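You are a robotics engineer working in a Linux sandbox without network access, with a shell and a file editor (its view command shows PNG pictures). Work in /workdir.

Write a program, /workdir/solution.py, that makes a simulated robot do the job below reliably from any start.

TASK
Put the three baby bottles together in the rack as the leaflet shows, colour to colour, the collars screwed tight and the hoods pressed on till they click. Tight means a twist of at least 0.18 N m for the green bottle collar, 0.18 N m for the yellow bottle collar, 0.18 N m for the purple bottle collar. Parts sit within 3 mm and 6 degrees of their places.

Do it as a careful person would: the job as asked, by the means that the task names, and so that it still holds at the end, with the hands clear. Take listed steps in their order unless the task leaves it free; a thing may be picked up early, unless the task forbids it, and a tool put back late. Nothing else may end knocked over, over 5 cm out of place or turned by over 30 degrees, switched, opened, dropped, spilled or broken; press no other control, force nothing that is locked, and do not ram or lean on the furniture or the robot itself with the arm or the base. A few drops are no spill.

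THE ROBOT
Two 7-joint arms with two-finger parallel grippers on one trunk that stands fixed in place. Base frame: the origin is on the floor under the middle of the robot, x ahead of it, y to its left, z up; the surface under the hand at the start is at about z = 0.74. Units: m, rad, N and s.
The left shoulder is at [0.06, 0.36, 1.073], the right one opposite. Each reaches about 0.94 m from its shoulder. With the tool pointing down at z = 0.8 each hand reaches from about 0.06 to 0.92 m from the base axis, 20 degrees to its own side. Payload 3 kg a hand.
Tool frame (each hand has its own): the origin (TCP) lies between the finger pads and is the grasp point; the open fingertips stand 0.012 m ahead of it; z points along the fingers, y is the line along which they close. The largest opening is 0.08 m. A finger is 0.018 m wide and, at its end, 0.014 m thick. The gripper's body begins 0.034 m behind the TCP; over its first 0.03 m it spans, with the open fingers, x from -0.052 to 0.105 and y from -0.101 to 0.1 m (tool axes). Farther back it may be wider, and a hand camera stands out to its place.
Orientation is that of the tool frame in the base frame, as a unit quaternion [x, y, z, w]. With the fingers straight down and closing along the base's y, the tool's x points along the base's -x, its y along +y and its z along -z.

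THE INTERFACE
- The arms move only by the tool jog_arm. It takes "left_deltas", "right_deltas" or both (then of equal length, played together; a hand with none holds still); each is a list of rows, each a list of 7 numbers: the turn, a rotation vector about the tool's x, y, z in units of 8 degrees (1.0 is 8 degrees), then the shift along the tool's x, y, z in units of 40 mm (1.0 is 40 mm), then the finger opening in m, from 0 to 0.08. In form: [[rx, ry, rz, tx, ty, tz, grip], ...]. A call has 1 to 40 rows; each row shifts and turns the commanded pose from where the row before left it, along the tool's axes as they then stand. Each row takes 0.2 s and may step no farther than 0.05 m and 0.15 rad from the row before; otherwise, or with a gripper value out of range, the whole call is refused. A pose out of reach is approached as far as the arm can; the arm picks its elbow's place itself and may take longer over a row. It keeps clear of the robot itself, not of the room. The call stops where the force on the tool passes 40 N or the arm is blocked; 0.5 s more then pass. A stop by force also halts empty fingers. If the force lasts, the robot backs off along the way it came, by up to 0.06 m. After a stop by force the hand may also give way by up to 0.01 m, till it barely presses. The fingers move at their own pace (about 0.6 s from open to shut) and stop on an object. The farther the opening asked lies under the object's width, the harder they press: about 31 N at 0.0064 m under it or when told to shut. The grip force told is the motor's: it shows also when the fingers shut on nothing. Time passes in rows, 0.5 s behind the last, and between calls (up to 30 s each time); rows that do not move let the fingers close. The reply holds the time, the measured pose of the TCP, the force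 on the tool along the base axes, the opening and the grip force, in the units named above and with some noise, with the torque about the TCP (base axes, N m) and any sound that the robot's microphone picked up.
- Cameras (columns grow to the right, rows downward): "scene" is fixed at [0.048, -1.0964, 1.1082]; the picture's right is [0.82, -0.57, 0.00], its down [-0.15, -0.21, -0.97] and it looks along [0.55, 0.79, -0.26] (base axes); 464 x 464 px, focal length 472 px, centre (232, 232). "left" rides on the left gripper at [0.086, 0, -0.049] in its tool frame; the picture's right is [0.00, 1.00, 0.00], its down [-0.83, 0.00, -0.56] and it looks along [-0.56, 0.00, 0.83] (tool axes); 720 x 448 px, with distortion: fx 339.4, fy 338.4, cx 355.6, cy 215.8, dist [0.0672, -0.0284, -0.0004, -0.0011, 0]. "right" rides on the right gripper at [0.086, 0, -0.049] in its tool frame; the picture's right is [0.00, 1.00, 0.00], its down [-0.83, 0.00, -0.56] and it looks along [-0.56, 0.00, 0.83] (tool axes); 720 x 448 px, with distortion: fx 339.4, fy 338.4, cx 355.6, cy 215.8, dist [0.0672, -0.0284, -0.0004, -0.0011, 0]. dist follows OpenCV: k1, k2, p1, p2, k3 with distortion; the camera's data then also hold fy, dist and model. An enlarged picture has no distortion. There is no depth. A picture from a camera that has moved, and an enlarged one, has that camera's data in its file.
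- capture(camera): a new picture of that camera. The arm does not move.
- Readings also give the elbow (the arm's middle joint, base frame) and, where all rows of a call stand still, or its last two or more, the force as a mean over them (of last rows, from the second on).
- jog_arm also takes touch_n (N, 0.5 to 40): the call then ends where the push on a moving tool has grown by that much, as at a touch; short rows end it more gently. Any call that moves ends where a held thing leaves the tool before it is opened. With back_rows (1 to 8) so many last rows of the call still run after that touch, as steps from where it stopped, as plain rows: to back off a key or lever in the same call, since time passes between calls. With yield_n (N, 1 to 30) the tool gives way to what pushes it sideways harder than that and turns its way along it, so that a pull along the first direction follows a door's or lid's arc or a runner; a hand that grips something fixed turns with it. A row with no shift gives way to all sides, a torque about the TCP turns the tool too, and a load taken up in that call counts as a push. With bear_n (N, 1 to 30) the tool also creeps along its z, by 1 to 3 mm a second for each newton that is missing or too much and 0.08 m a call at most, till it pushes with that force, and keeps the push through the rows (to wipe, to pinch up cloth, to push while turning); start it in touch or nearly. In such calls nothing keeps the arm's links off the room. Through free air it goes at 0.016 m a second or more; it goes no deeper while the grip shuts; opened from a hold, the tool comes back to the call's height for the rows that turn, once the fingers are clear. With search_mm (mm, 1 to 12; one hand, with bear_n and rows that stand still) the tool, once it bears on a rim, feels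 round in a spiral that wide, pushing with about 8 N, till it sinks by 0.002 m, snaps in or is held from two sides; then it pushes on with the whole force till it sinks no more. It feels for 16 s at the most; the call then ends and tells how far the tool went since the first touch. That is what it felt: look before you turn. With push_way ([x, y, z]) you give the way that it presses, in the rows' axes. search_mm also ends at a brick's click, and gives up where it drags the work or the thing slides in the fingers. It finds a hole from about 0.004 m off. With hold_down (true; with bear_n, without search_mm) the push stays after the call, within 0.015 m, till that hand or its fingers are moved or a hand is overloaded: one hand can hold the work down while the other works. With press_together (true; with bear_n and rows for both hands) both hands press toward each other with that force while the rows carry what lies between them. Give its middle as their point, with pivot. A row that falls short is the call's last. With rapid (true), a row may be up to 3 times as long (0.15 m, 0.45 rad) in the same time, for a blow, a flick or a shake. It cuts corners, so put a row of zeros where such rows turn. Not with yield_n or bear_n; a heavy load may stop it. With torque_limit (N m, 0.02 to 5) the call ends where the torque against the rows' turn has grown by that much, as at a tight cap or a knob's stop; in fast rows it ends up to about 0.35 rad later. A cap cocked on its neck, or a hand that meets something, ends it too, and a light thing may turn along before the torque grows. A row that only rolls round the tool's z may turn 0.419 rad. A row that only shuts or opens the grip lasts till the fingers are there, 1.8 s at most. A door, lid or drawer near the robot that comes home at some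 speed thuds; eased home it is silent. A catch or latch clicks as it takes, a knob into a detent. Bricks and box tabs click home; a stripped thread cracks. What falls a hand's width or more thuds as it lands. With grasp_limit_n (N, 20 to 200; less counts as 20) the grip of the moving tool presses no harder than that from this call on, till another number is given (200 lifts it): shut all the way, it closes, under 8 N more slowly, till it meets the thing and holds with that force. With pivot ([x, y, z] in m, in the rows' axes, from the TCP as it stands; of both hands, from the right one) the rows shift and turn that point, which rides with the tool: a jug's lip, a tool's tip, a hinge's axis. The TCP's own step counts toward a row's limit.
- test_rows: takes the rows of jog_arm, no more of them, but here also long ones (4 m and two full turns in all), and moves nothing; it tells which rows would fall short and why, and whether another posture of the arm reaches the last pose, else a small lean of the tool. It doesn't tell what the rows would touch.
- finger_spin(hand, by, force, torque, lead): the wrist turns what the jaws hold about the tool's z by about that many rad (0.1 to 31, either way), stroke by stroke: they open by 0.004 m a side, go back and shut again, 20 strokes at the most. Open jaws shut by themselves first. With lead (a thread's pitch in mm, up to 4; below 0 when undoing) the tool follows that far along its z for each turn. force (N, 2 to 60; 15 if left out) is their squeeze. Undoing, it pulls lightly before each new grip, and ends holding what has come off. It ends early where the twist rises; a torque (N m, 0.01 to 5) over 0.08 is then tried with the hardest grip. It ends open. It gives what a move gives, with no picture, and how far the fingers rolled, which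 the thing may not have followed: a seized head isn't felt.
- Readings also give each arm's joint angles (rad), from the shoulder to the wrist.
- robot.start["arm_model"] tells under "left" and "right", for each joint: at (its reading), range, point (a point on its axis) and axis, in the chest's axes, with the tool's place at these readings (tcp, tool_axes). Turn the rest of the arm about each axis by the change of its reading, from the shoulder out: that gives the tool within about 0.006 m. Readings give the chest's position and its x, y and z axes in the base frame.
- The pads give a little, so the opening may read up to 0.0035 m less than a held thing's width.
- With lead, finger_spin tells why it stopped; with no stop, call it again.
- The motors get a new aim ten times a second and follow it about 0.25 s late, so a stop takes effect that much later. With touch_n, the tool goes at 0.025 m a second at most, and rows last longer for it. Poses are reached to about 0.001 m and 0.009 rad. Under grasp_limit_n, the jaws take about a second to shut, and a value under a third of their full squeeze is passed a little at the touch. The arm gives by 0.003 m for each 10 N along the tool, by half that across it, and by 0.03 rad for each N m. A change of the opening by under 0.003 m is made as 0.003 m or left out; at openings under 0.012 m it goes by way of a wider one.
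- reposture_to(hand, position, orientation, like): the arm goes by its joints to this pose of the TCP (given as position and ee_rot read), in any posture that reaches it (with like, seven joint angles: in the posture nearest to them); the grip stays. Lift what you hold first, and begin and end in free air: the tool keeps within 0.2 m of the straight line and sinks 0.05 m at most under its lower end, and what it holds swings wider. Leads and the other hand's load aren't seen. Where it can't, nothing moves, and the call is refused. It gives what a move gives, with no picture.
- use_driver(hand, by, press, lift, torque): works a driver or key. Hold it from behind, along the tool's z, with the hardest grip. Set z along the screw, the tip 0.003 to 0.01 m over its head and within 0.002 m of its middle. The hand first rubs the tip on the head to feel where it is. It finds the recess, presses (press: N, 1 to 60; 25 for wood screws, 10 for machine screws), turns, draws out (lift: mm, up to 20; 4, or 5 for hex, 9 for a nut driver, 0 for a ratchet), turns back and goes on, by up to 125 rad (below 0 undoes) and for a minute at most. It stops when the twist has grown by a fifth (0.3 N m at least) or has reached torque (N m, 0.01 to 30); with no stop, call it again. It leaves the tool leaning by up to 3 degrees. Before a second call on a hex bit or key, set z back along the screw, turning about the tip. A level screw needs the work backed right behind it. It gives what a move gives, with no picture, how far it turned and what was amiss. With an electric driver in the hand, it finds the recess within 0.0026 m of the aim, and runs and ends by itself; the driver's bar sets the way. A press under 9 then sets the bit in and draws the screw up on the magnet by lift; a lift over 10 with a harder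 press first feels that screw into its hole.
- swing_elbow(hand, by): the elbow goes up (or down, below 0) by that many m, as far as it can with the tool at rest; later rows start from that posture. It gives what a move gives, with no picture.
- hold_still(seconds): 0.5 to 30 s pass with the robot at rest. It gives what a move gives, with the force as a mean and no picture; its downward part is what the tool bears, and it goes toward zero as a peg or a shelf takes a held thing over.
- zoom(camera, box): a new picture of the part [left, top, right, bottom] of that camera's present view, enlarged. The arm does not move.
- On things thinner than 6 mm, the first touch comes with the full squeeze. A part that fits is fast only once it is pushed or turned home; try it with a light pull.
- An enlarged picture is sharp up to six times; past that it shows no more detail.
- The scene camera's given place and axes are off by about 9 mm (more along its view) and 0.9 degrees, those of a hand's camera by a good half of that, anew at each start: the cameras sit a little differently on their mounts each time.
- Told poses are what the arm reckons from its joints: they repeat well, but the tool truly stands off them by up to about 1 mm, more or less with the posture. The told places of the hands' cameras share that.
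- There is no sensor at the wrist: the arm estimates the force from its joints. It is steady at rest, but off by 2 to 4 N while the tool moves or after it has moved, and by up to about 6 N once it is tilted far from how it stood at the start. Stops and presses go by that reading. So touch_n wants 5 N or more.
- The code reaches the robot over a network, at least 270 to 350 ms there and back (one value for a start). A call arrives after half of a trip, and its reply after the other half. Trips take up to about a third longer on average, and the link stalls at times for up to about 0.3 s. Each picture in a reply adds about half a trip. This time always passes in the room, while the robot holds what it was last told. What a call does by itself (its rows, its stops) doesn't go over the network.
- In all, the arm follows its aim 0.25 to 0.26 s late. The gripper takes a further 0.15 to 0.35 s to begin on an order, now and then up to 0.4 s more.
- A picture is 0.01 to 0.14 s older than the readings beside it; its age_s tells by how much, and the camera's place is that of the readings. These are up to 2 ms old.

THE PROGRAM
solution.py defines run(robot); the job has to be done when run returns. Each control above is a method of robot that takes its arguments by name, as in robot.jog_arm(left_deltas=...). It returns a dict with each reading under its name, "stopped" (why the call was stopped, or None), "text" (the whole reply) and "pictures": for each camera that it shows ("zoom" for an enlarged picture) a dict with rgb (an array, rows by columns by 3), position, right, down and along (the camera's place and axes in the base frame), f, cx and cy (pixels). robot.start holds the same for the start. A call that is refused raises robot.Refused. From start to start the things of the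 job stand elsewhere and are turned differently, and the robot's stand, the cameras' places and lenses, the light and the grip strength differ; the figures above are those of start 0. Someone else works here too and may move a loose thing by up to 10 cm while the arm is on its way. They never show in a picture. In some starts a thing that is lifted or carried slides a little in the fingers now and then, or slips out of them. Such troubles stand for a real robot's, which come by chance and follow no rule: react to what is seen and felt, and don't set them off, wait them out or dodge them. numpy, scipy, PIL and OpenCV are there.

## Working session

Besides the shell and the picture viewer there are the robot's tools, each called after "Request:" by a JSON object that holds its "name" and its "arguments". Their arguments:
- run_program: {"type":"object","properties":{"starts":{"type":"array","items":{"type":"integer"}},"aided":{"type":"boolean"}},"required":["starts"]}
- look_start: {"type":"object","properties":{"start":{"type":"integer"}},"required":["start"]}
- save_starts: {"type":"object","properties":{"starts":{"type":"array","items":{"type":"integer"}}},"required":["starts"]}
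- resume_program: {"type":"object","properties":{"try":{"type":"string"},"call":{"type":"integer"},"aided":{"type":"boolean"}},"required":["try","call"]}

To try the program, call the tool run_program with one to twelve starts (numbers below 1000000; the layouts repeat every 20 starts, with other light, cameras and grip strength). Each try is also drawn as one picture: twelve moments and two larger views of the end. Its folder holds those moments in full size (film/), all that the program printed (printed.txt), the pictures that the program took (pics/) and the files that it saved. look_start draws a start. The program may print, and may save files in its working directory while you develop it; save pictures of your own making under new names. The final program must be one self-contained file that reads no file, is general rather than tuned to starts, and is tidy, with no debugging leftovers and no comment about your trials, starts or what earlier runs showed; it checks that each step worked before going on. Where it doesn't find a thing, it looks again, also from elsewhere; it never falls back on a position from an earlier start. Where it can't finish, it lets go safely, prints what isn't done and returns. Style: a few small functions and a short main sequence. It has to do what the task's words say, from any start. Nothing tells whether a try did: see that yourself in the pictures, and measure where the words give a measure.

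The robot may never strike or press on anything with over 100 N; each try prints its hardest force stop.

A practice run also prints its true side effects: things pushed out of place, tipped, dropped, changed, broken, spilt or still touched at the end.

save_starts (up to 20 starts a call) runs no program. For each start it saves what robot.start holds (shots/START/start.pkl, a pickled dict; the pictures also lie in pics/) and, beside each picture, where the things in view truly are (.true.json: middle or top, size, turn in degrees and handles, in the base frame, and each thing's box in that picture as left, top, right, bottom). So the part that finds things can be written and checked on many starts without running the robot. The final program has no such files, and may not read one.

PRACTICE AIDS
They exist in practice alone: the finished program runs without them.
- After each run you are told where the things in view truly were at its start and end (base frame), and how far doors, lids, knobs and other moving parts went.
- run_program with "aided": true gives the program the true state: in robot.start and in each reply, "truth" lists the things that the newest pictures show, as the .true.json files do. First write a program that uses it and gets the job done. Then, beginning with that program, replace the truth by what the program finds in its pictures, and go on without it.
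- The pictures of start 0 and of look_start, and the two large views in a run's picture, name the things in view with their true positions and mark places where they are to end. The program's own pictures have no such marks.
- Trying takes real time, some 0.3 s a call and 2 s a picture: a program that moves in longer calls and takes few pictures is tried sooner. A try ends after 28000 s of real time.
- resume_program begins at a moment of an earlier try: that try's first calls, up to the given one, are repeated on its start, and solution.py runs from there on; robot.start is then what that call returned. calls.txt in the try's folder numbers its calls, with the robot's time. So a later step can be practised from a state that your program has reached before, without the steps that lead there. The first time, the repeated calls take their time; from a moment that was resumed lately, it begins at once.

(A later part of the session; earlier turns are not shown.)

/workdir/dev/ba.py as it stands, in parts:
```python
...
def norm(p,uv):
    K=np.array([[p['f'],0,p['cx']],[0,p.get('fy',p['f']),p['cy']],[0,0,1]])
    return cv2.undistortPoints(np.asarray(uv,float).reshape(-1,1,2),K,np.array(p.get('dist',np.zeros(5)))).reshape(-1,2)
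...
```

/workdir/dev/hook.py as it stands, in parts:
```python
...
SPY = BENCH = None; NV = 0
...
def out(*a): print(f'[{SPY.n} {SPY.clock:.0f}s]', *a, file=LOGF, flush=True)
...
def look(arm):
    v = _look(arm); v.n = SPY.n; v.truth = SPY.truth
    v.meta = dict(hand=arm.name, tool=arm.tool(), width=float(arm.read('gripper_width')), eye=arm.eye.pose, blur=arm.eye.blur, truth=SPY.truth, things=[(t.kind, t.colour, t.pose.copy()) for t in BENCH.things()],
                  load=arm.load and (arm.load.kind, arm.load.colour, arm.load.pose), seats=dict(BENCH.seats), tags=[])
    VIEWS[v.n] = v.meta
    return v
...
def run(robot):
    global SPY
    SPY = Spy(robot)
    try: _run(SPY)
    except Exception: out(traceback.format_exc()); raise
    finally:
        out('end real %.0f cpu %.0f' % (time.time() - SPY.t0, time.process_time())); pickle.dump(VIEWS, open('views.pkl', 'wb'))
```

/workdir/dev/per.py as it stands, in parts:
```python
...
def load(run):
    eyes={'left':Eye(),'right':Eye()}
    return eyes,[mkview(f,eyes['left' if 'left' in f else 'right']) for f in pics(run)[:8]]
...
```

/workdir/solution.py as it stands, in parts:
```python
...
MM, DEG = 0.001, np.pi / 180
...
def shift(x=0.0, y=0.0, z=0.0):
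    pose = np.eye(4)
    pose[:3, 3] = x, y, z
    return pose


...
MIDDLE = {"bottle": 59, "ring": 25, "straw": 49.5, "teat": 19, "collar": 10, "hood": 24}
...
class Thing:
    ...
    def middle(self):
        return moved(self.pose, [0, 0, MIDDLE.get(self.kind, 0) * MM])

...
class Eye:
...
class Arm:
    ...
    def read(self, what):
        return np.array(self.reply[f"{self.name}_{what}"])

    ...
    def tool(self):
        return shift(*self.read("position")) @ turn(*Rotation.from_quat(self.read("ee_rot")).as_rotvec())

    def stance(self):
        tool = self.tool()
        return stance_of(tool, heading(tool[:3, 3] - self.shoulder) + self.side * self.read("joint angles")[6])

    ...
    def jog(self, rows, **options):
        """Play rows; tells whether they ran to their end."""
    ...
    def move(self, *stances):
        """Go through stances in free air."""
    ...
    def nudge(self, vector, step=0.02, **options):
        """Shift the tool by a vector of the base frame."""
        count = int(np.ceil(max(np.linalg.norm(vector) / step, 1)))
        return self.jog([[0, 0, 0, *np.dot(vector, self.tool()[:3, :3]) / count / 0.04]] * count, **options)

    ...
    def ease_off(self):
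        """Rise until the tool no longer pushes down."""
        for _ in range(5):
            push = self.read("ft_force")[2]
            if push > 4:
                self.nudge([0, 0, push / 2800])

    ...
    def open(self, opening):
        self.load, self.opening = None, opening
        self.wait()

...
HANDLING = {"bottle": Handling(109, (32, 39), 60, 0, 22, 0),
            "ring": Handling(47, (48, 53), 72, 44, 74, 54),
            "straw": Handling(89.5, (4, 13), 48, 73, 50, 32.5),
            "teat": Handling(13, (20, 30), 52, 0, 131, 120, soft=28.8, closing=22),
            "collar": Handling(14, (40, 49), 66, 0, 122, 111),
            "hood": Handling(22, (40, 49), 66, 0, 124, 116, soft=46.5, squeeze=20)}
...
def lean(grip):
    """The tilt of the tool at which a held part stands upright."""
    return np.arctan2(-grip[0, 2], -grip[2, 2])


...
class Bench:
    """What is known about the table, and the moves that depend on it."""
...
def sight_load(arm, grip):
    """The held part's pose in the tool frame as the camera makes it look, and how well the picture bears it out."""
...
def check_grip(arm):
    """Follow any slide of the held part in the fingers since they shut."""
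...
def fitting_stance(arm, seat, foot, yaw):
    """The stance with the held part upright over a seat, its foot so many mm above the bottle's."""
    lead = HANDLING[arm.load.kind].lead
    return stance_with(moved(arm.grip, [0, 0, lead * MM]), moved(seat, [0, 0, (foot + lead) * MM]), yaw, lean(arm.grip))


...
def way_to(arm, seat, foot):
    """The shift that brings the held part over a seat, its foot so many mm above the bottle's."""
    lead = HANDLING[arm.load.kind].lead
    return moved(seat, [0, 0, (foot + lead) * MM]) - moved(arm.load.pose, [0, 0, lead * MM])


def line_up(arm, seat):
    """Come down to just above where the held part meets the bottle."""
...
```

View /tmp/v.png

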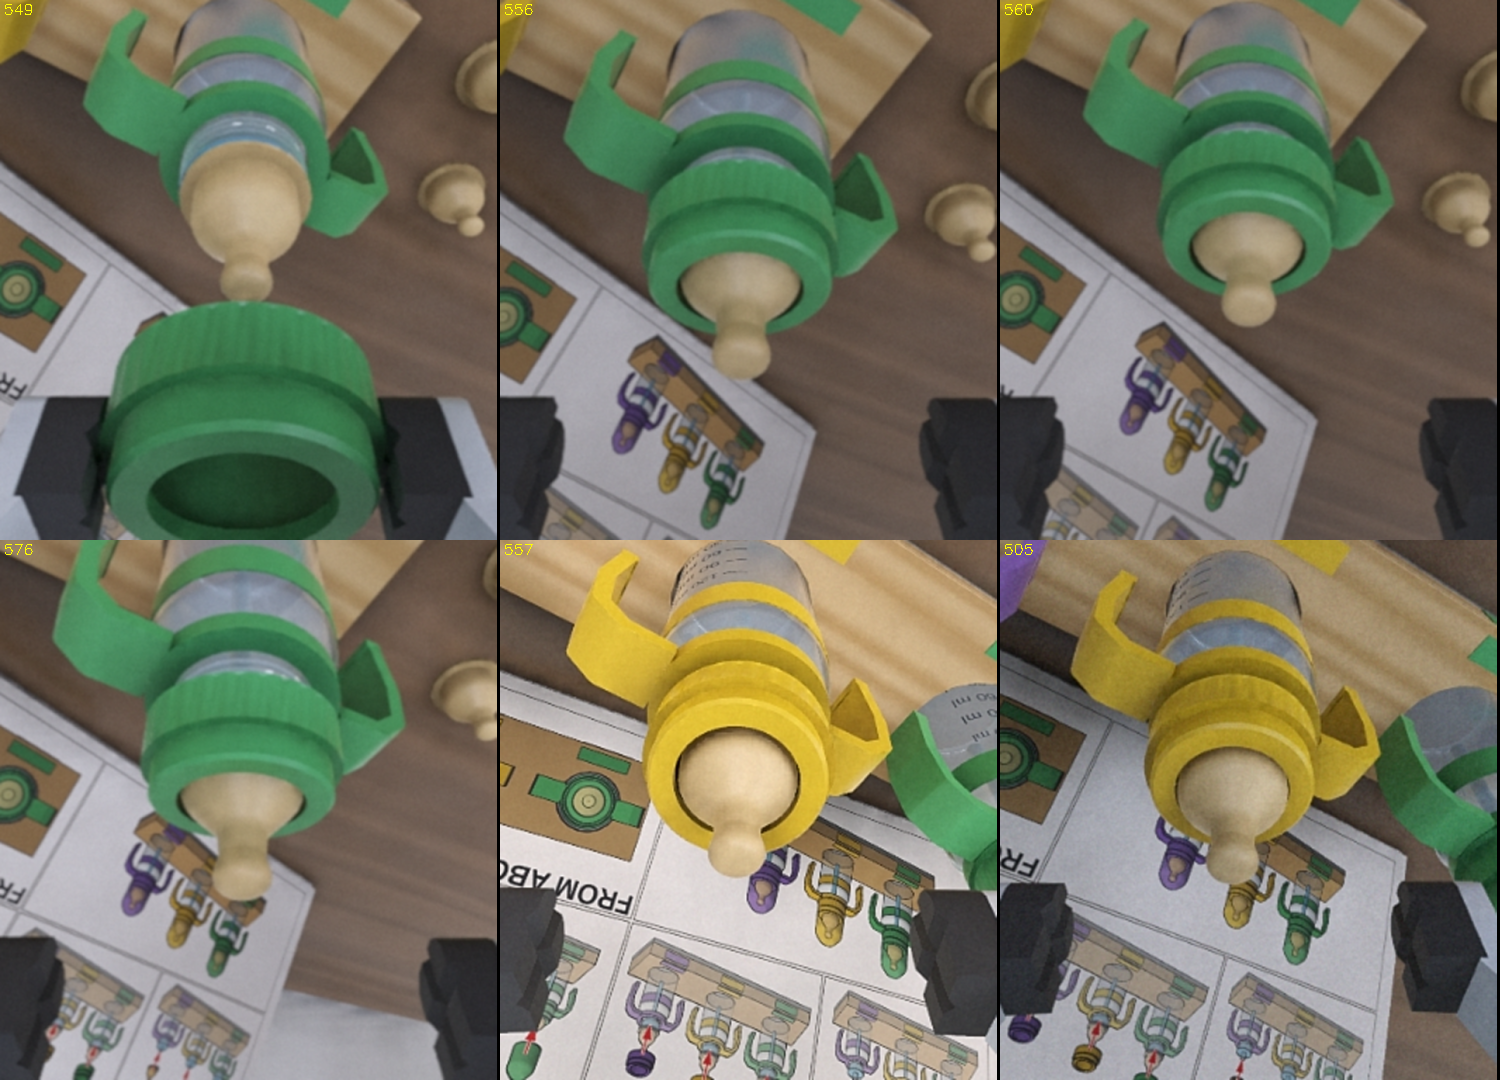

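```bash
cd /workdir
cp -r src /tmp/src_v2; cat > dev/resume.py <<'E'

# ======== resumed experiments ========
def rebuild(robot, run, n):
    global BENCH
    M = pickle.load(open(f'/workdir/runs/{run}/views.pkl', 'rb')); m = M[max(k for k in M if k <= n)]
    first = pickle.load(open(f'/workdir/shots/{int(run.split("start")[1].split("_")[0]) % 20}/start.pkl', 'rb'))
    robot.start = {**first, **robot.start}
    b = BENCH = Bench(robot)
    T = [Thing(*t[:3]) for t in m['things']]; b.fixtures = [t for t in T if t.kind not in MIDDLE]; b.rack = b.fixtures[0]; b.seats = dict(m['seats'])
    b.fitter = b.arms[1]
    for a in b.arms:
        last = M[max(k for k in M if k <= n and M[k]['hand'] == a.name)]; a.eye = Eye(last['eye'], last['blur']); a.opening = float(a.read('gripper_width'))
        if last is m and m['load']:
            a.load = next(t for t in T if np.allclose(t.pose, m['load'][2])); a.grip = np.linalg.inv(m['tool']) @ a.load.pose; a.opening = HANDLING[a.load.kind].closing * MM
    for t in T:
        if t.kind in MIDDLE: next((b.stacks[c] for c, s in b.seats.items() if np.linalg.norm((t.middle() - s[:3, 3])[:2]) < .01 and t is not b.fitter.load), b.loose).append(t)
    b.safe_area = cv2.convexHull(np.float32([t[2][:2, 3] for t in M[min(k for k in M if M[k]['seats'])]['things']]))
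    return b
def true(name):
    return [(x['centre'], x.get('tilt'), x['yaw']) for x in SPY.truth if name in x['name']]
E
cat > dev/x1.py <<'E'
def _run(robot):
    b = rebuild(robot, '026_start41', 376); arm = b.fitter; seat = b.seats['green']; yaw = arm.stance()[3]
    arm.first_sight = arm.grip, *sight_load(arm, arm.grip)
    def trial(off, mode):
        s = shift(off * MM * np.cos(yaw), off * MM * np.sin(yaw)) @ seat
        arm.move(fitting_stance(arm, s, 140, yaw)); line_up(arm, s)
        R = arm.tool()[:3, :3]; e = np.array([np.cos(yaw), np.sin(yaw), 0]); f = np.array([-np.sin(yaw), np.cos(yaw), 0]); d = np.array([0, 0, -1.0])
        way = way_to(arm, s, 110)
        if mode == 'plain': path = [way * k / 7 for k in range(8)]
        elif mode[0] == 'w':
            amp, n = mode[1], mode[2]
            path = [way * k / n + (0 < k < n - 1) * amp * MM * e * (1, 1, -1, -1)[k % 4] for k in range(n + 1)]
        rows = [[0, 0, 0, *np.dot(q - p, R) / 0.04] for p, q in zip(path, path[1:])]
        ok = arm.jog(rows, touch_n=12)
        w = way_to(arm, s, 111) * 1000; F = arm.read('ft_force')
        arm.look(); t = true('green bottle collar'); bt = true('green banded')
        arm.ease_off(); arm.nudge(way_to(arm, s, 170) * [0, 0, 1], step=0.01)
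        l0 = lean(arm.grip); check_grip(arm)
        out('TRIAL', off, mode, ok, w, F, t, bt, 'lean %.1f -> %.1f' % (np.degrees(l0), np.degrees(lean(arm.grip))))
    for mode in ('plain', ('w', 1.5, 24), ('w', 2.2, 32)):
        for off in (0, 1, -1, 1.7, -1.7, 2.5, -2.5):
            trial(off, mode)
E
cat src/*.py dev/hook.py dev/resume.py dev/x1.py > solution.py; sed -n 374,378p runs/026_start41/calls.txt
```

```text
374 648.1 s test_rows
375 652.6 s jog_arm
376 653.0 s capture
377 654.3 s jog_arm
378 656.8 s jog_arm
```

Request:
{"name": "resume_program", "arguments": {"try": "runs/026_start41", "call": 375, "aided": true}}

```text
start 41: the program ran to its end; ended at 899 s after 153 calls; force stops 0; side effects: bb collar green is still touched; picture: runs/027_start41/film.png
truly, at the start (base frame, m): green banded baby bottle middle [0.547, 0.135, 0.799], turned -55.0 degrees; green handle ring middle [0.461, -0.048, 0.765], turned 106.0 degrees; vent straw middle [0.373, -0.646, 0.752], turned -159.0 degrees; bottle teat middle [0.368, 0.073, 0.759], turned 45.0 degrees; yellow banded baby bottle middle [0.718, 0.256, 0.799], turned 34.0 degrees; yellow handle ring middle [0.425, 0.152, 0.765], turned 171.0 degrees; vent straw middle [0.416, -0.373, 0.752], turned 58.0 degrees; bottle teat middle [0.531, -0.428, 0.759], turned 163.0 degrees; purple banded baby bottle middle [0.752, 0.063, 0.799], turned 119.0 degrees; purple handle ring middle [0.56, 0.263, 0.765], turned -168.0 degrees; vent straw middle [0.52, -0.535, 0.752], turned -170.0 degrees; bottle teat middle [0.414, -0.31, 0.759], turned 18.0 degrees; green bottle collar middle [0.381, -0.5, 0.75], turned 37.0 degrees; green bottle hood middle [0.384, -0.233, 0.764], turned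 -43.0 degrees; yellow bottle collar middle [0.363, -0.149, 0.75], turned -131.0 degrees; yellow bottle hood middle [0.583, -0.68, 0.764], turned 146.0 degrees
truly, at the end (base frame, m): green banded baby bottle middle [0.634, -0.078, 0.798], turned -94.0 degrees; green handle ring middle [0.672, -0.071, 0.777], turned 105.0 degrees; vent straw middle [0.656, -0.075, 0.791], turned 88.0 degrees; bottle teat middle [0.592, -0.324, 0.887], turned -18.0 degrees; yellow banded baby bottle middle [0.591, -0.2, 0.807], turned -14.0 degrees; yellow handle ring middle [0.591, -0.2, 0.827], turned -90.0 degrees; vent straw middle [0.592, -0.324, 0.83], turned 101.0 degrees; bottle teat middle [0.591, -0.199, 0.887], turned 147.0 degrees; purple banded baby bottle middle [0.591, -0.324, 0.807], turned 74.0 degrees; purple handle ring middle [0.591, -0.323, 0.827], turned -91.0 degrees; vent straw middle [0.591, -0.199, 0.83], turned 93.0 degrees; bottle teat middle [0.666, -0.04, 0.761], turned -37.0 degrees; green bottle collar middle [0.586, -0.076, 0.929], turned 104.0 degrees; green bottle hood middle [0.384, -0.233, 0.764], turned -43.0 degrees; yellow bottle collar middle [0.363, -0.149, 0.75], turned -131.0 degrees; yellow bottle hood middle [0.583, -0.68, 0.764], turned 146.0 degrees
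```

```bash
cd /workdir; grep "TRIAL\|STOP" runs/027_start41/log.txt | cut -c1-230
```

```text
[7 660s] TRIAL 0 plain True [ 0.4 -0.3  0.5] [0.6 1.2 3. ] [([0.59, -0.074, 0.869], 0, 97.0)] [([0.59, -0.074, 0.807], 0, -74.0)] lean 0.2 -> -8.0
[9 664s]   STOP stopped in row 2 (right hand): touch [] {'touch_n': 9} [0.6028, -0.066, 0.894] [1.1, 2.3, 1.7] 0.0464
[10 665s]   STOP stopped in row 4 (right hand): touch [] {'touch_n': 12} [0.6045, -0.0653, 0.8933] [0.0, 1.8, 2.4] 0.0464
[13 668s] TRIAL 1 plain False [ -1.5  -1.3 -23.5] [0.  1.8 2.4] [([0.604, -0.066, 0.886], 10, 98.0)] [([0.594, -0.071, 0.825], 10, -73.0)] lean -8.0 -> -8.0
[15 671s]   STOP stopped in row 2 (right hand): touch [] {'touch_n': 9} [0.602, -0.0673, 0.8938] [1.2, 1.0, 0.6] 0.0464
[16 673s]   STOP stopped in row 3 (right hand): touch [] {'touch_n': 12} [0.6026, -0.0665, 0.8937] [1.4, 0.7, 1.3] 0.0464
[19 675s] TRIAL -1 plain False [ -1.3  -1.2 -23.9] [1.4 0.7 1.3] [([0.601, -0.067, 0.887], 11, 98.0)] [([0.591, -0.073, 0.826], 11, -73.0)] lean -8.0 -> -8.0
[24 683s]   STOP stopped in row 4 (right hand): touch [] {'touch_n': 12} [0.6072, -0.0669, 0.8861] [2.0, 0.9, 2.2] 0.046
[27 686s] TRIAL 1.7 plain False [ -3.7   0.4 -16.1] [2.  0.9 2.2] [([0.608, -0.067, 0.884], 13, 104.0)] [([0.595, -0.071, 0.824], 13, -70.0)] lean -8.0 -> -8.0
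[30 690s]   STOP stopped in row 4 (right hand): touch [] {'touch_n': 12} [0.6011, -0.0684, 0.8881] [1.2, 0.7, 0.7] 0.046
[33 693s] TRIAL -1.7 plain False [ -0.4   0.3 -18.3] [1.2 0.7 0.7] [([0.602, -0.068, 0.886], 14, 104.0)] [([0.588, -0.073, 0.826], 14, -70.0)] lean -8.0 -> -8.0
[38 700s]   STOP stopped in row 4 (right hand): touch [] {'touch_n': 12} [0.6049, -0.0653, 0.8869] [1.1, 1.2, 0.2] 0.046
[41 703s] TRIAL 2.5 plain False [ -0.6  -0.6 -17.1] [1.1 1.2 0.2] [([0.605, -0.065, 0.885], 15, 104.0)] [([0.591, -0.071, 0.825], 15, -70.0)] lean -8.0 -> -8.0
[45 708s]   STOP stopped in row 4 (right hand): touch [] {'touch_n': 12} [0.6008, -0.0686, 0.8881] [1.2, 1.3, 1.2] 0.046
[48 711s] TRIAL -2.5 plain False [ -0.7   0.1 -18.4] [1.2 1.3 1.2] [([0.601, -0.068, 0.886], 15, 104.0)] [([0.586, -0.074, 0.827], 15, -70.0)] lean -8.0 -> -8.0
[51 717s]   STOP stopped in row 13 (right hand): touch [] {'touch_n': 12} [0.6042, -0.0672, 0.8871] [0.5, 1.9, 3.0] 0.046
[54 720s] TRIAL 0 ('w', 1.5, 24) False [ -2.   -0.1 -17.3] [0.5 1.9 3. ] [([0.605, -0.067, 0.885], 16, 104.0)] [([0.589, -0.073, 0.826], 16, -70.0)] lean -8.0 -> -8.0
[58 727s]   STOP stopped in row 9 (right hand): touch [] {'touch_n': 12} [0.6039, -0.0669, 0.8871] [2.0, 0.9, 0.9] 0.046
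[61 729s] TRIAL 1 ('w', 1.5, 24) False [ -0.9   0.3 -17.3] [2.  0.9 0.9] [([0.604, -0.066, 0.885], 16, 104.0)] [([0.589, -0.073, 0.826], 16, -67.0)] lean -8.0 -> -5.1
[66 738s]   STOP stopped in row 9 (right hand): touch [] {'touch_n': 12} [0.6044, -0.0697, 0.8846] [1.0, 0.8, 2.1] 0.046
[69 740s] TRIAL -1 ('w', 1.5, 24) False [ -4.8   0.6 -17.8] [1.  0.8 2.1] [([0.605, -0.069, 0.884], 16, 104.0)] [([0.589, -0.073, 0.825], 16, -67.0)] lean -5.1 -> -5.1
[74 749s]   STOP stopped in row 11 (right hand): touch [] {'touch_n': 12} [0.606, -0.0669, 0.8838] [1.5, 1.0, 2.4] 0.046
[77 752s] TRIAL 1.7 ('w', 1.5, 24) False [ -3.9  -0.8 -17.1] [1.5 1.  2.4] [([0.607, -0.066, 0.884], 18, 104.0)] [([0.589, -0.071, 0.825], 18, -67.0)] lean -5.1 -> -5.1
[85 766s] TRIAL -1.7 ('w', 1.5, 24) True [1.  0.8 0.8] [-0.2  2.6  0.5] [([0.599, -0.07, 0.866], 17, 104.0)] [([0.634, -0.078, 0.798], 106, -94.0)] lean -5.1 -> -5.1
[93 779s] TRIAL 2.5 ('w', 1.5, 24) True [-0.4 -0.8  1. ] [ 0.8 -1.1  0.9] [([0.604, -0.066, 0.866], 17, 105.0)] [([0.634, -0.078, 0.798], 106, -94.0)] lean -5.1 -> -5.1
[100 792s] TRIAL -2.5 ('w', 1.5, 24) True [-0.5 -0.5  0.4] [-2.2 -0.4  0.6] [([0.6, -0.069, 0.866], 17, 104.0)] [([0.634, -0.078, 0.798], 106, -94.0)] lean -5.1 -> 10.6
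[108 808s] TRIAL 0 ('w', 2.2, 32) True [ 1.  -0.2  0.9] [0.7 1.2 2.1] [([0.587, -0.075, 0.869], 3, 104.0)] [([0.634, -0.078, 0.798], 106, -94.0)] lean 10.6 -> 10.7
[116 823s] TRIAL 1 ('w', 2.2, 32) True [0.  0.7 0.9] [-0.9  2.   0.5] [([0.589, -0.076, 0.869], 3, 104.0)] [([0.634, -0.078, 0.798], 106, -94.0)] lean 10.7 -> 10.9
[124 838s] TRIAL -1 ('w', 2.2, 32) True [0.7 0.1 1.6] [0.8 0.3 1.1] [([0.587, -0.076, 0.869], 3, 104.0)] [([0.634, -0.078, 0.798], 106, -94.0)] lean 10.9 -> 10.9
[130 853s] TRIAL 1.7 ('w', 2.2, 32) True [-0.2 -0.5  0.3] [ 0.2  2.2 -0.7] [([0.59, -0.074, 0.869], 3, 104.0)] [([0.634, -0.078, 0.798], 106, -94.0)] lean 10.9 -> 10.8
[138 869s] TRIAL -1.7 ('w', 2.2, 32) True [-0.1  0.6  1.3] [-0.8  0.2  0.1] [([0.587, -0.077, 0.869], 4, 104.0)] [([0.634, -0.078, 0.798], 106, -94.0)] lean 10.8 -> 10.8
[145 883s] TRIAL 2.5 ('w', 2.2, 32) True [ 0.2 -0.   2. ] [ 1.1 -0.6  1. ] [([0.591, -0.074, 0.868], 3, 104.0)] [([0.634, -0.078, 0.798], 106, -94.0)] lean 10.8 -> 10.9
[153 898s] TRIAL -2.5 ('w', 2.2, 32) True [ 0.  -0.7  0.6] [ 0.4 -0.5 -0.1] [([0.586, -0.076, 0.869], 3, 104.0)] [([0.634, -0.078, 0.798], 106, -94.0)] lean 10.9 -> 10.9
```

```bash
cd /workdir
sed -i 's/way_to(arm, s, 110)/way_to(arm, s, 114.5)/; s/way_to(arm, s, 111)/way_to(arm, s, 114.5)/' dev/x1.py; cat src/*.py dev/hook.py dev/resume.py dev/x1.py > solution.py
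```

```text
(no output)
```

Request:
{"name": "resume_program", "arguments": {"try": "runs/026_start41", "call": 375, "aided": true}}

```text
start 41: the program ran to its end; ended at 924 s after 165 calls; force stops 0; side effects: bb collar green is still touched; picture: runs/028_start41/film.png
truly, at the start (base frame, m): green banded baby bottle middle [0.547, 0.135, 0.799], turned -55.0 degrees; green handle ring middle [0.461, -0.048, 0.765], turned 106.0 degrees; vent straw middle [0.373, -0.646, 0.752], turned -159.0 degrees; bottle teat middle [0.368, 0.073, 0.759], turned 45.0 degrees; yellow banded baby bottle middle [0.718, 0.256, 0.799], turned 34.0 degrees; yellow handle ring middle [0.425, 0.152, 0.765], turned 171.0 degrees; vent straw middle [0.416, -0.373, 0.752], turned 58.0 degrees; bottle teat middle [0.531, -0.428, 0.759], turned 163.0 degrees; purple banded baby bottle middle [0.752, 0.063, 0.799], turned 119.0 degrees; purple handle ring middle [0.56, 0.263, 0.765], turned -168.0 degrees; vent straw middle [0.52, -0.535, 0.752], turned -170.0 degrees; bottle teat middle [0.414, -0.31, 0.759], turned 18.0 degrees; green bottle collar middle [0.381, -0.5, 0.75], turned 37.0 degrees; green bottle hood middle [0.384, -0.233, 0.764], turned -43.0 degrees; yellow bottle collar middle [0.363, -0.149, 0.75], turned -131.0 degrees; yellow bottle hood middle [0.583, -0.68, 0.764], turned 146.0 degrees
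truly, at the end (base frame, m): green banded baby bottle middle [0.591, -0.075, 0.807], turned -76.0 degrees; green handle ring middle [0.591, -0.075, 0.827], turned 89.0 degrees; vent straw middle [0.59, -0.075, 0.83], turned 109.0 degrees; bottle teat middle [0.592, -0.324, 0.887], turned -18.0 degrees; yellow banded baby bottle middle [0.591, -0.2, 0.807], turned -14.0 degrees; yellow handle ring middle [0.592, -0.2, 0.827], turned -90.0 degrees; vent straw middle [0.592, -0.324, 0.83], turned 101.0 degrees; bottle teat middle [0.591, -0.199, 0.887], turned 147.0 degrees; purple banded baby bottle middle [0.591, -0.324, 0.807], turned 74.0 degrees; purple handle ring middle [0.591, -0.323, 0.827], turned -91.0 degrees; vent straw middle [0.591, -0.199, 0.83], turned 92.0 degrees; bottle teat middle [0.59, -0.075, 0.887], turned 99.0 degrees; green bottle collar middle [0.587, -0.076, 0.928], turned 104.0 degrees; green bottle hood middle [0.384, -0.233, 0.764], turned -43.0 degrees; yellow bottle collar middle [0.363, -0.149, 0.75], turned -131.0 degrees; yellow bottle hood middle [0.583, -0.68, 0.764], turned 146.0 degrees
```

```bash
cd /workdir; grep "TRIAL\|STOP" runs/028_start41/log.txt | cut -c1-230
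```

```text
[9 663s] TRIAL 0 plain True [ 0.2  0.5 -0.1] [-1.1  1.9  0.6] [([0.59, -0.075, 0.873], 0, 97.0)] [([0.591, -0.075, 0.807], 0, -74.0)] lean 0.2 -> 0.2
[16 672s] TRIAL 1 plain True [-0.6 -0.4 -2.2] [ 0.4 -0.1  4.4] [([0.592, -0.073, 0.875], 9, 99.0)] [([0.591, -0.075, 0.807], 0, -74.0)] lean 0.2 -> 0.2
[23 681s] TRIAL -1 plain True [-1.5 -0.  -4. ] [-1.1 -0.3 10.6] [([0.591, -0.075, 0.877], 4, 99.0)] [([0.592, -0.074, 0.806], 1, -74.0)] lean 0.2 -> 0.2
[31 691s] TRIAL 1.7 plain True [-0.2  0.  -1.1] [1.2 1.2 2.6] [([0.592, -0.073, 0.874], 4, 99.0)] [([0.592, -0.074, 0.807], 1, -74.0)] lean 0.2 -> 0.2
[37 699s] TRIAL -1.7 plain True [-0.6 -0.1 -0.2] [-1.   0.   1.6] [([0.589, -0.075, 0.873], 12, 101.0)] [([0.591, -0.075, 0.807], 0, -74.0)] lean 0.2 -> -10.5
[45 710s] TRIAL 2.5 plain True [-0.2 -0.2 -1.1] [0.7 0.8 2.6] [([0.592, -0.073, 0.873], 8, 102.0)] [([0.591, -0.074, 0.807], 0, -74.0)] lean -10.5 -> -10.5
[50 718s]   STOP stopped in row 7 (right hand): touch [] {'touch_n': 12} [0.5896, -0.0766, 0.8861] [0.7, 1.8, 4.0] 0.046
[53 720s] TRIAL -2.5 plain False [-0.8  1.3 -6.8] [0.7 1.8 4. ] [([0.588, -0.077, 0.88], 2, 103.0)] [([0.591, -0.074, 0.807], 0, -74.0)] lean -10.5 -> -7.8
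[61 734s] TRIAL 0 ('w', 1.5, 24) True [1.4 0.6 0.1] [1.2 2.4 0. ] [([0.588, -0.075, 0.873], 2, 103.0)] [([0.59, -0.075, 0.807], 1, -74.0)] lean -7.8 -> -7.9
[69 748s] TRIAL 1 ('w', 1.5, 24) True [-0.7 -0.1  0.3] [1.2 0.9 1.4] [([0.592, -0.074, 0.872], 2, 103.0)] [([0.591, -0.074, 0.807], 0, -74.0)] lean -7.9 -> -7.9
[77 761s] TRIAL -1 ('w', 1.5, 24) True [-0.7  0.3 -0.3] [1.1 1.7 0.1] [([0.59, -0.075, 0.873], 1, 103.0)] [([0.591, -0.075, 0.807], 0, -74.0)] lean -7.9 -> -7.8
[85 775s] TRIAL 1.7 ('w', 1.5, 24) True [0.2 0.4 0.5] [0.  0.7 0.6] [([0.591, -0.074, 0.871], 2, 103.0)] [([0.591, -0.075, 0.807], 0, -74.0)] lean -7.8 -> -7.8
[91 786s] TRIAL -1.7 ('w', 1.5, 24) True [-0.1  0.1 -0.1] [-1.1 -0.8  2.2] [([0.588, -0.075, 0.873], 2, 103.0)] [([0.59, -0.075, 0.807], 1, -74.0)] lean -7.8 -> -8.1
[98 799s] TRIAL 2.5 ('w', 1.5, 24) True [0.3 0.4 0.4] [0.6 0.3 0.6] [([0.591, -0.074, 0.872], 2, 103.0)] [([0.591, -0.074, 0.807], 0, -74.0)] lean -8.1 -> -8.1
[103 810s]   STOP stopped in row 24 (right hand): touch [] {'touch_n': 12} [0.589, -0.0756, 0.8855] [0.7, 0.4, 4.3] 0.046
[107 814s] TRIAL -2.5 ('w', 1.5, 24) False [-0.4  0.2 -6.7] [0.7 0.4 4.3] [([0.588, -0.076, 0.879], 2, 103.0)] [([0.591, -0.074, 0.807], 0, -74.0)] lean -8.1 -> -8.1
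[117 832s] TRIAL 0 ('w', 2.2, 32) True [-1.2 -0.6 -3.8] [1.  0.4 9.5] [([0.591, -0.074, 0.876], 5, 104.0)] [([0.592, -0.074, 0.807], 2, -74.0)] lean -8.1 -> -10.6
[125 847s] TRIAL 1 ('w', 2.2, 32) True [-1.2 -0.2 -0.9] [-0.4  2.   0.5] [([0.592, -0.073, 0.873], 2, 104.0)] [([0.591, -0.074, 0.807], 0, -75.0)] lean -10.6 -> -10.5
[132 861s] TRIAL -1 ('w', 2.2, 32) True [-1.  -0.1 -0.4] [ 1.2  1.4 -0.5] [([0.591, -0.075, 0.873], 3, 103.0)] [([0.591, -0.074, 0.807], 0, -75.0)] lean -10.5 -> -10.3
[142 878s] TRIAL 1.7 ('w', 2.2, 32) True [-1.1  0.  -4.6] [1.  0.6 8.7] [([0.592, -0.074, 0.877], 4, 104.0)] [([0.59, -0.075, 0.807], 1, -75.0)] lean -10.3 -> -5.9
[150 894s] TRIAL -1.7 ('w', 2.2, 32) True [-0.5 -0.3  0.2] [ 0.1 -0.8  1. ] [([0.589, -0.075, 0.872], 1, 104.0)] [([0.59, -0.075, 0.807], 0, -75.0)] lean -5.9 -> -5.6
[158 909s] TRIAL 2.5 ('w', 2.2, 32) True [0.6 0.4 0.6] [-0.1 -0.4 -0.9] [([0.592, -0.074, 0.871], 1, 104.0)] [([0.591, -0.074, 0.807], 0, -75.0)] lean -5.6 -> -5.6
[165 923s] TRIAL -2.5 ('w', 2.2, 32) True [ 1.  -0.  -0.2] [0.4 0.2 1.3] [([0.587, -0.076, 0.872], 1, 104.0)] [([0.589, -0.075, 0.808], 1, -75.0)] lean -5.6 -> -6.2
```

```bash
cd /workdir; grep -B12 "doesn't go into" runs/026_start52/log.txt | cut -c1-210; grep -h "depth" runs/026_start*/log.txt | wc -l;  for f in runs/026_start*/log.txt; do awk -v f=${f:14:2} '/ grip /{k=$0; sub(/.*grip (SLID )?/,"",k); split(k,a," "); kind=a[2]; t=$0; sub(/.*\[/,"[",t)} / entry /{e=$0} / depth /{d=$0; sub(/.*depth /,"",d); z=d; sub(/\].*/,"",z); n=split(z,b," "); if (b[n]+0<-1.5) print f, kind, t, $1, d}' $f; done; grep -h " entry " runs/026_start*/log.txt | awk '{z=$0; sub(/\] F.*/,"",z); n=split(z,b," "); if (b[n]+0<-11) print}'
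```

```text
[293 515s] follow blue straw [ 748.7 -616.6  752. ] sup 0.99 seen 0.99 pic 293 err [ 0.7 -0.6 -0. ] tilt 79.4/80
[299 524s] picked blue straw right [-41.7  -1.1] w 5.6
[300 526s]   STOP stopped in row 5 (right hand): the held thing left the tool [] {} [0.7168, -0.6189, 0.8132] [0.6, 0.5, 0.8] 0.0
[300 526s] PRINT Trouble: the blue straw left the fingers
[310 548s] follow blue straw [ 769.4 -648.2  751.9] sup 0.98 seen 0.99 pic 310 err [ 0.4 -1.2 -0.1] tilt 79.0/80
[316 558s] picked blue straw right [160.9 -24.5] w 10.8
[319 564s] grip blue straw [-0.4 -0.6  0.3] lean -1.1 sup 0.99/0.99 pic 319 err [ 0.4 -0.5  0.1] tilt 1.3/1 | before err [-0.6 -0.2 -0.1] tilt 0.3/1 [15.3 54.6] w 10.8
[322 570s] entry [  0.    0.1 -36.7] F [-0.5 -1.8  2.3]
[323 574s] depth [ -1.2   1.1 -37.1] F [-0.3 -1.   2.7]
[324 575s] depth [ -1.8   1.9 -33.6] F [-0.6 -1.1  2.4]
[326 589s] depth [ -1.9   1.  -29.5] F [-0.8 -0.7  2.8]
[329 604s] depth [ -1.7   1.3 -24. ] F [-0.6 -0.4  2. ]
[330 605s] PRINT Trouble: the blue straw doesn't go into its place
182
41 straw [14.9 45. ] w 10.9 [259 [-0.2 -1.2 -3.7] F [1.  2.4 1.1]
41 straw [ 0.1 44.7] w 10.9 [297 [ -0.8   0.4 -20.2] F [-0.7 -0.5 -0.8]
41 straw [ 0.1 44.7] w 10.9 [298 [-1.5 -0.6 -9.8] F [-1.2  1.6  1. ]
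41 collar [29.9 -0.1] w 46.0 [578 [-0.2 -0.3 -5.7] F [ 0.2  0.4 -0.2]
41 collar [29.9 -0.1] w 46.0 [579 [-0.5  0.1 -3.2] F [-0.9  0.4  0.7]
44 ring [89.6  0. ] w 51.0 [201 [-0.4 -0.3 -1.6] F [-1.1 -2.6  0.4]
44 teat [30.3 -0.1] w 23.1 [352 [-0.7  0.2 -4.5] F [-0.6 -1.5  0. ]
44 teat [15.2 -0.3] w 23.1 [372 [-0.3  0.3 -7.2] F [-0.8 -2.  -1.2]
46 teat [15.3 -0.2] w 23.7 [374 [-0.5  0.  -5.7] F [-1.  -0.5  1.5]
46 teat [14.9 -0.1] w 23.2 [395 [ -0.9  -1.2 -14.2] F [-0.3 -1.6  4. ]
46 teat [14.9 -0.1] w 23.2 [396 [ -1.   -1.4 -13.8] F [-2.  -0.6  7.3]
46 teat [14.9 -0.1] w 23.2 [399 [ -3.2  -1.2 -13.8] F [-1.5 -0.5  4.6]
46 teat [14.9 -0.1] w 23.2 [403 [ -1.3  -1.  -13.9] F [-0.6 -1.5  5.5]
46 collar [30.5 -0. ] w 46.1 [600 [-0.3  0.1 -4.6] F [-0.2 -0.6 -0.2]
46 collar [30.5 -0. ] w 46.1 [601 [-0.8 -0.2 -2.1] F [ 0.6 -0.2  4.2]
47 collar [29.9 -0.2] w 46.2 [356 [-1.2 -0.3 -3. ] F [-3.  -2.4  6.3]
49 teat [14.9  0.2] w 23.6 [394 [-0.5 -0.1 -8.7] F [0.1 2.1 0.6]
49 teat [14.9  0.2] w 23.6 [395 [-0.3  0.3 -1.7] F [-0.9  2.1  3.5]
49 collar [30.2  0.2] w 46.4 [553 [-0.8 -0.1 -2.1] F [-1.2  2.3  6.4]
51 ring [89.8  0.1] w 51.1 [142 [ 0.3 -0.2 -1.7] F [-1.3  1.2  2.3]
51 collar [29.9 -0.1] w 46.2 [579 [-0.6 -0.1 -3.5] F [-1.8 -0.9  2.3]
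52 straw [15.3 54.6] w 10.8 [323 [ -1.2   1.1 -37.1] F [-0.3 -1.   2.7]
52 straw [15.3 54.6] w 10.8 [324 [ -1.8   1.9 -33.6] F [-0.6 -1.1  2.4]
52 straw [15.3 54.6] w 10.8 [326 [ -1.9   1.  -29.5] F [-0.8 -0.7  2.8]
52 straw [15.3 54.6] w 10.8 [329 [ -1.7   1.3 -24. ] F [-0.6 -0.4  2. ]
52 teat [29.8 -0. ] w 23.4 [375 [-0.3  0.1 -9.3] F [ 0.3 -1.5  1.1]
52 teat [15.4 -0.3] w 22.7 [417 [ -1.   -0.  -12.5] F [ 0.6 -1.   2.1]
52 teat [15.4 -0.3] w 22.7 [418 [-1.3 -0.3 -7. ] F [ 0.2 -0.2  1. ]
52 collar [29.8 -0. ] w 46.6 [522 [ -0.1  -0.4 -10. ] F [ 1.2 -1.1  2.5]
52 collar [29.8 -0. ] w 46.6 [523 [-0.2 -0.5 -9.6] F [ 1.4 -0.5  3.9]
52 collar [30.1  0.1] w 46.4 [604 [-0.4 -0.1 -6.2] F [2.7 0.  0.7]
53 collar [30.2  0.1] w 46.5 [451 [ 0.1 -0.2 -2.8] F [-1.6 -0.7  2.2]
56 teat [ 0.2 -0.1] w 22.8 [272 [-0.   0.2 -8.3] F [ 0.5 -1.1  0.3]
56 teat [ 0.2 -0.1] w 22.8 [273 [-0.2  0.4 -5.6] F [ 0.3 -1.7  0.3]
58 collar [29.9  0.1] w 46.8 [552 [-0.6 -0.  -1.9] F [-1.6 -1.8  4.2]
58 collar [30.   9.7] w 46.8 [572 [-0.5 -0.4 -2.5] F [-0.9  1.1  5.6]
59 teat [14.8  0.2] w 22.6 [343 [ -0.9   0.6 -11.7] F [-0.8 -1.9  4. ]
59 teat [14.8  0.2] w 22.6 [344 [ -0.8  -0.1 -11.1] F [ 0.3 -1.9  4.8]
59 collar [30.1  0.3] w 46.8 [553 [-0.3 -0.5 -8.3] F [-0.5 -1.8  1.4]
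[322 570s] entry [  0.    0.1 -36.7] F [-0.5 -1.8  2.3]
```

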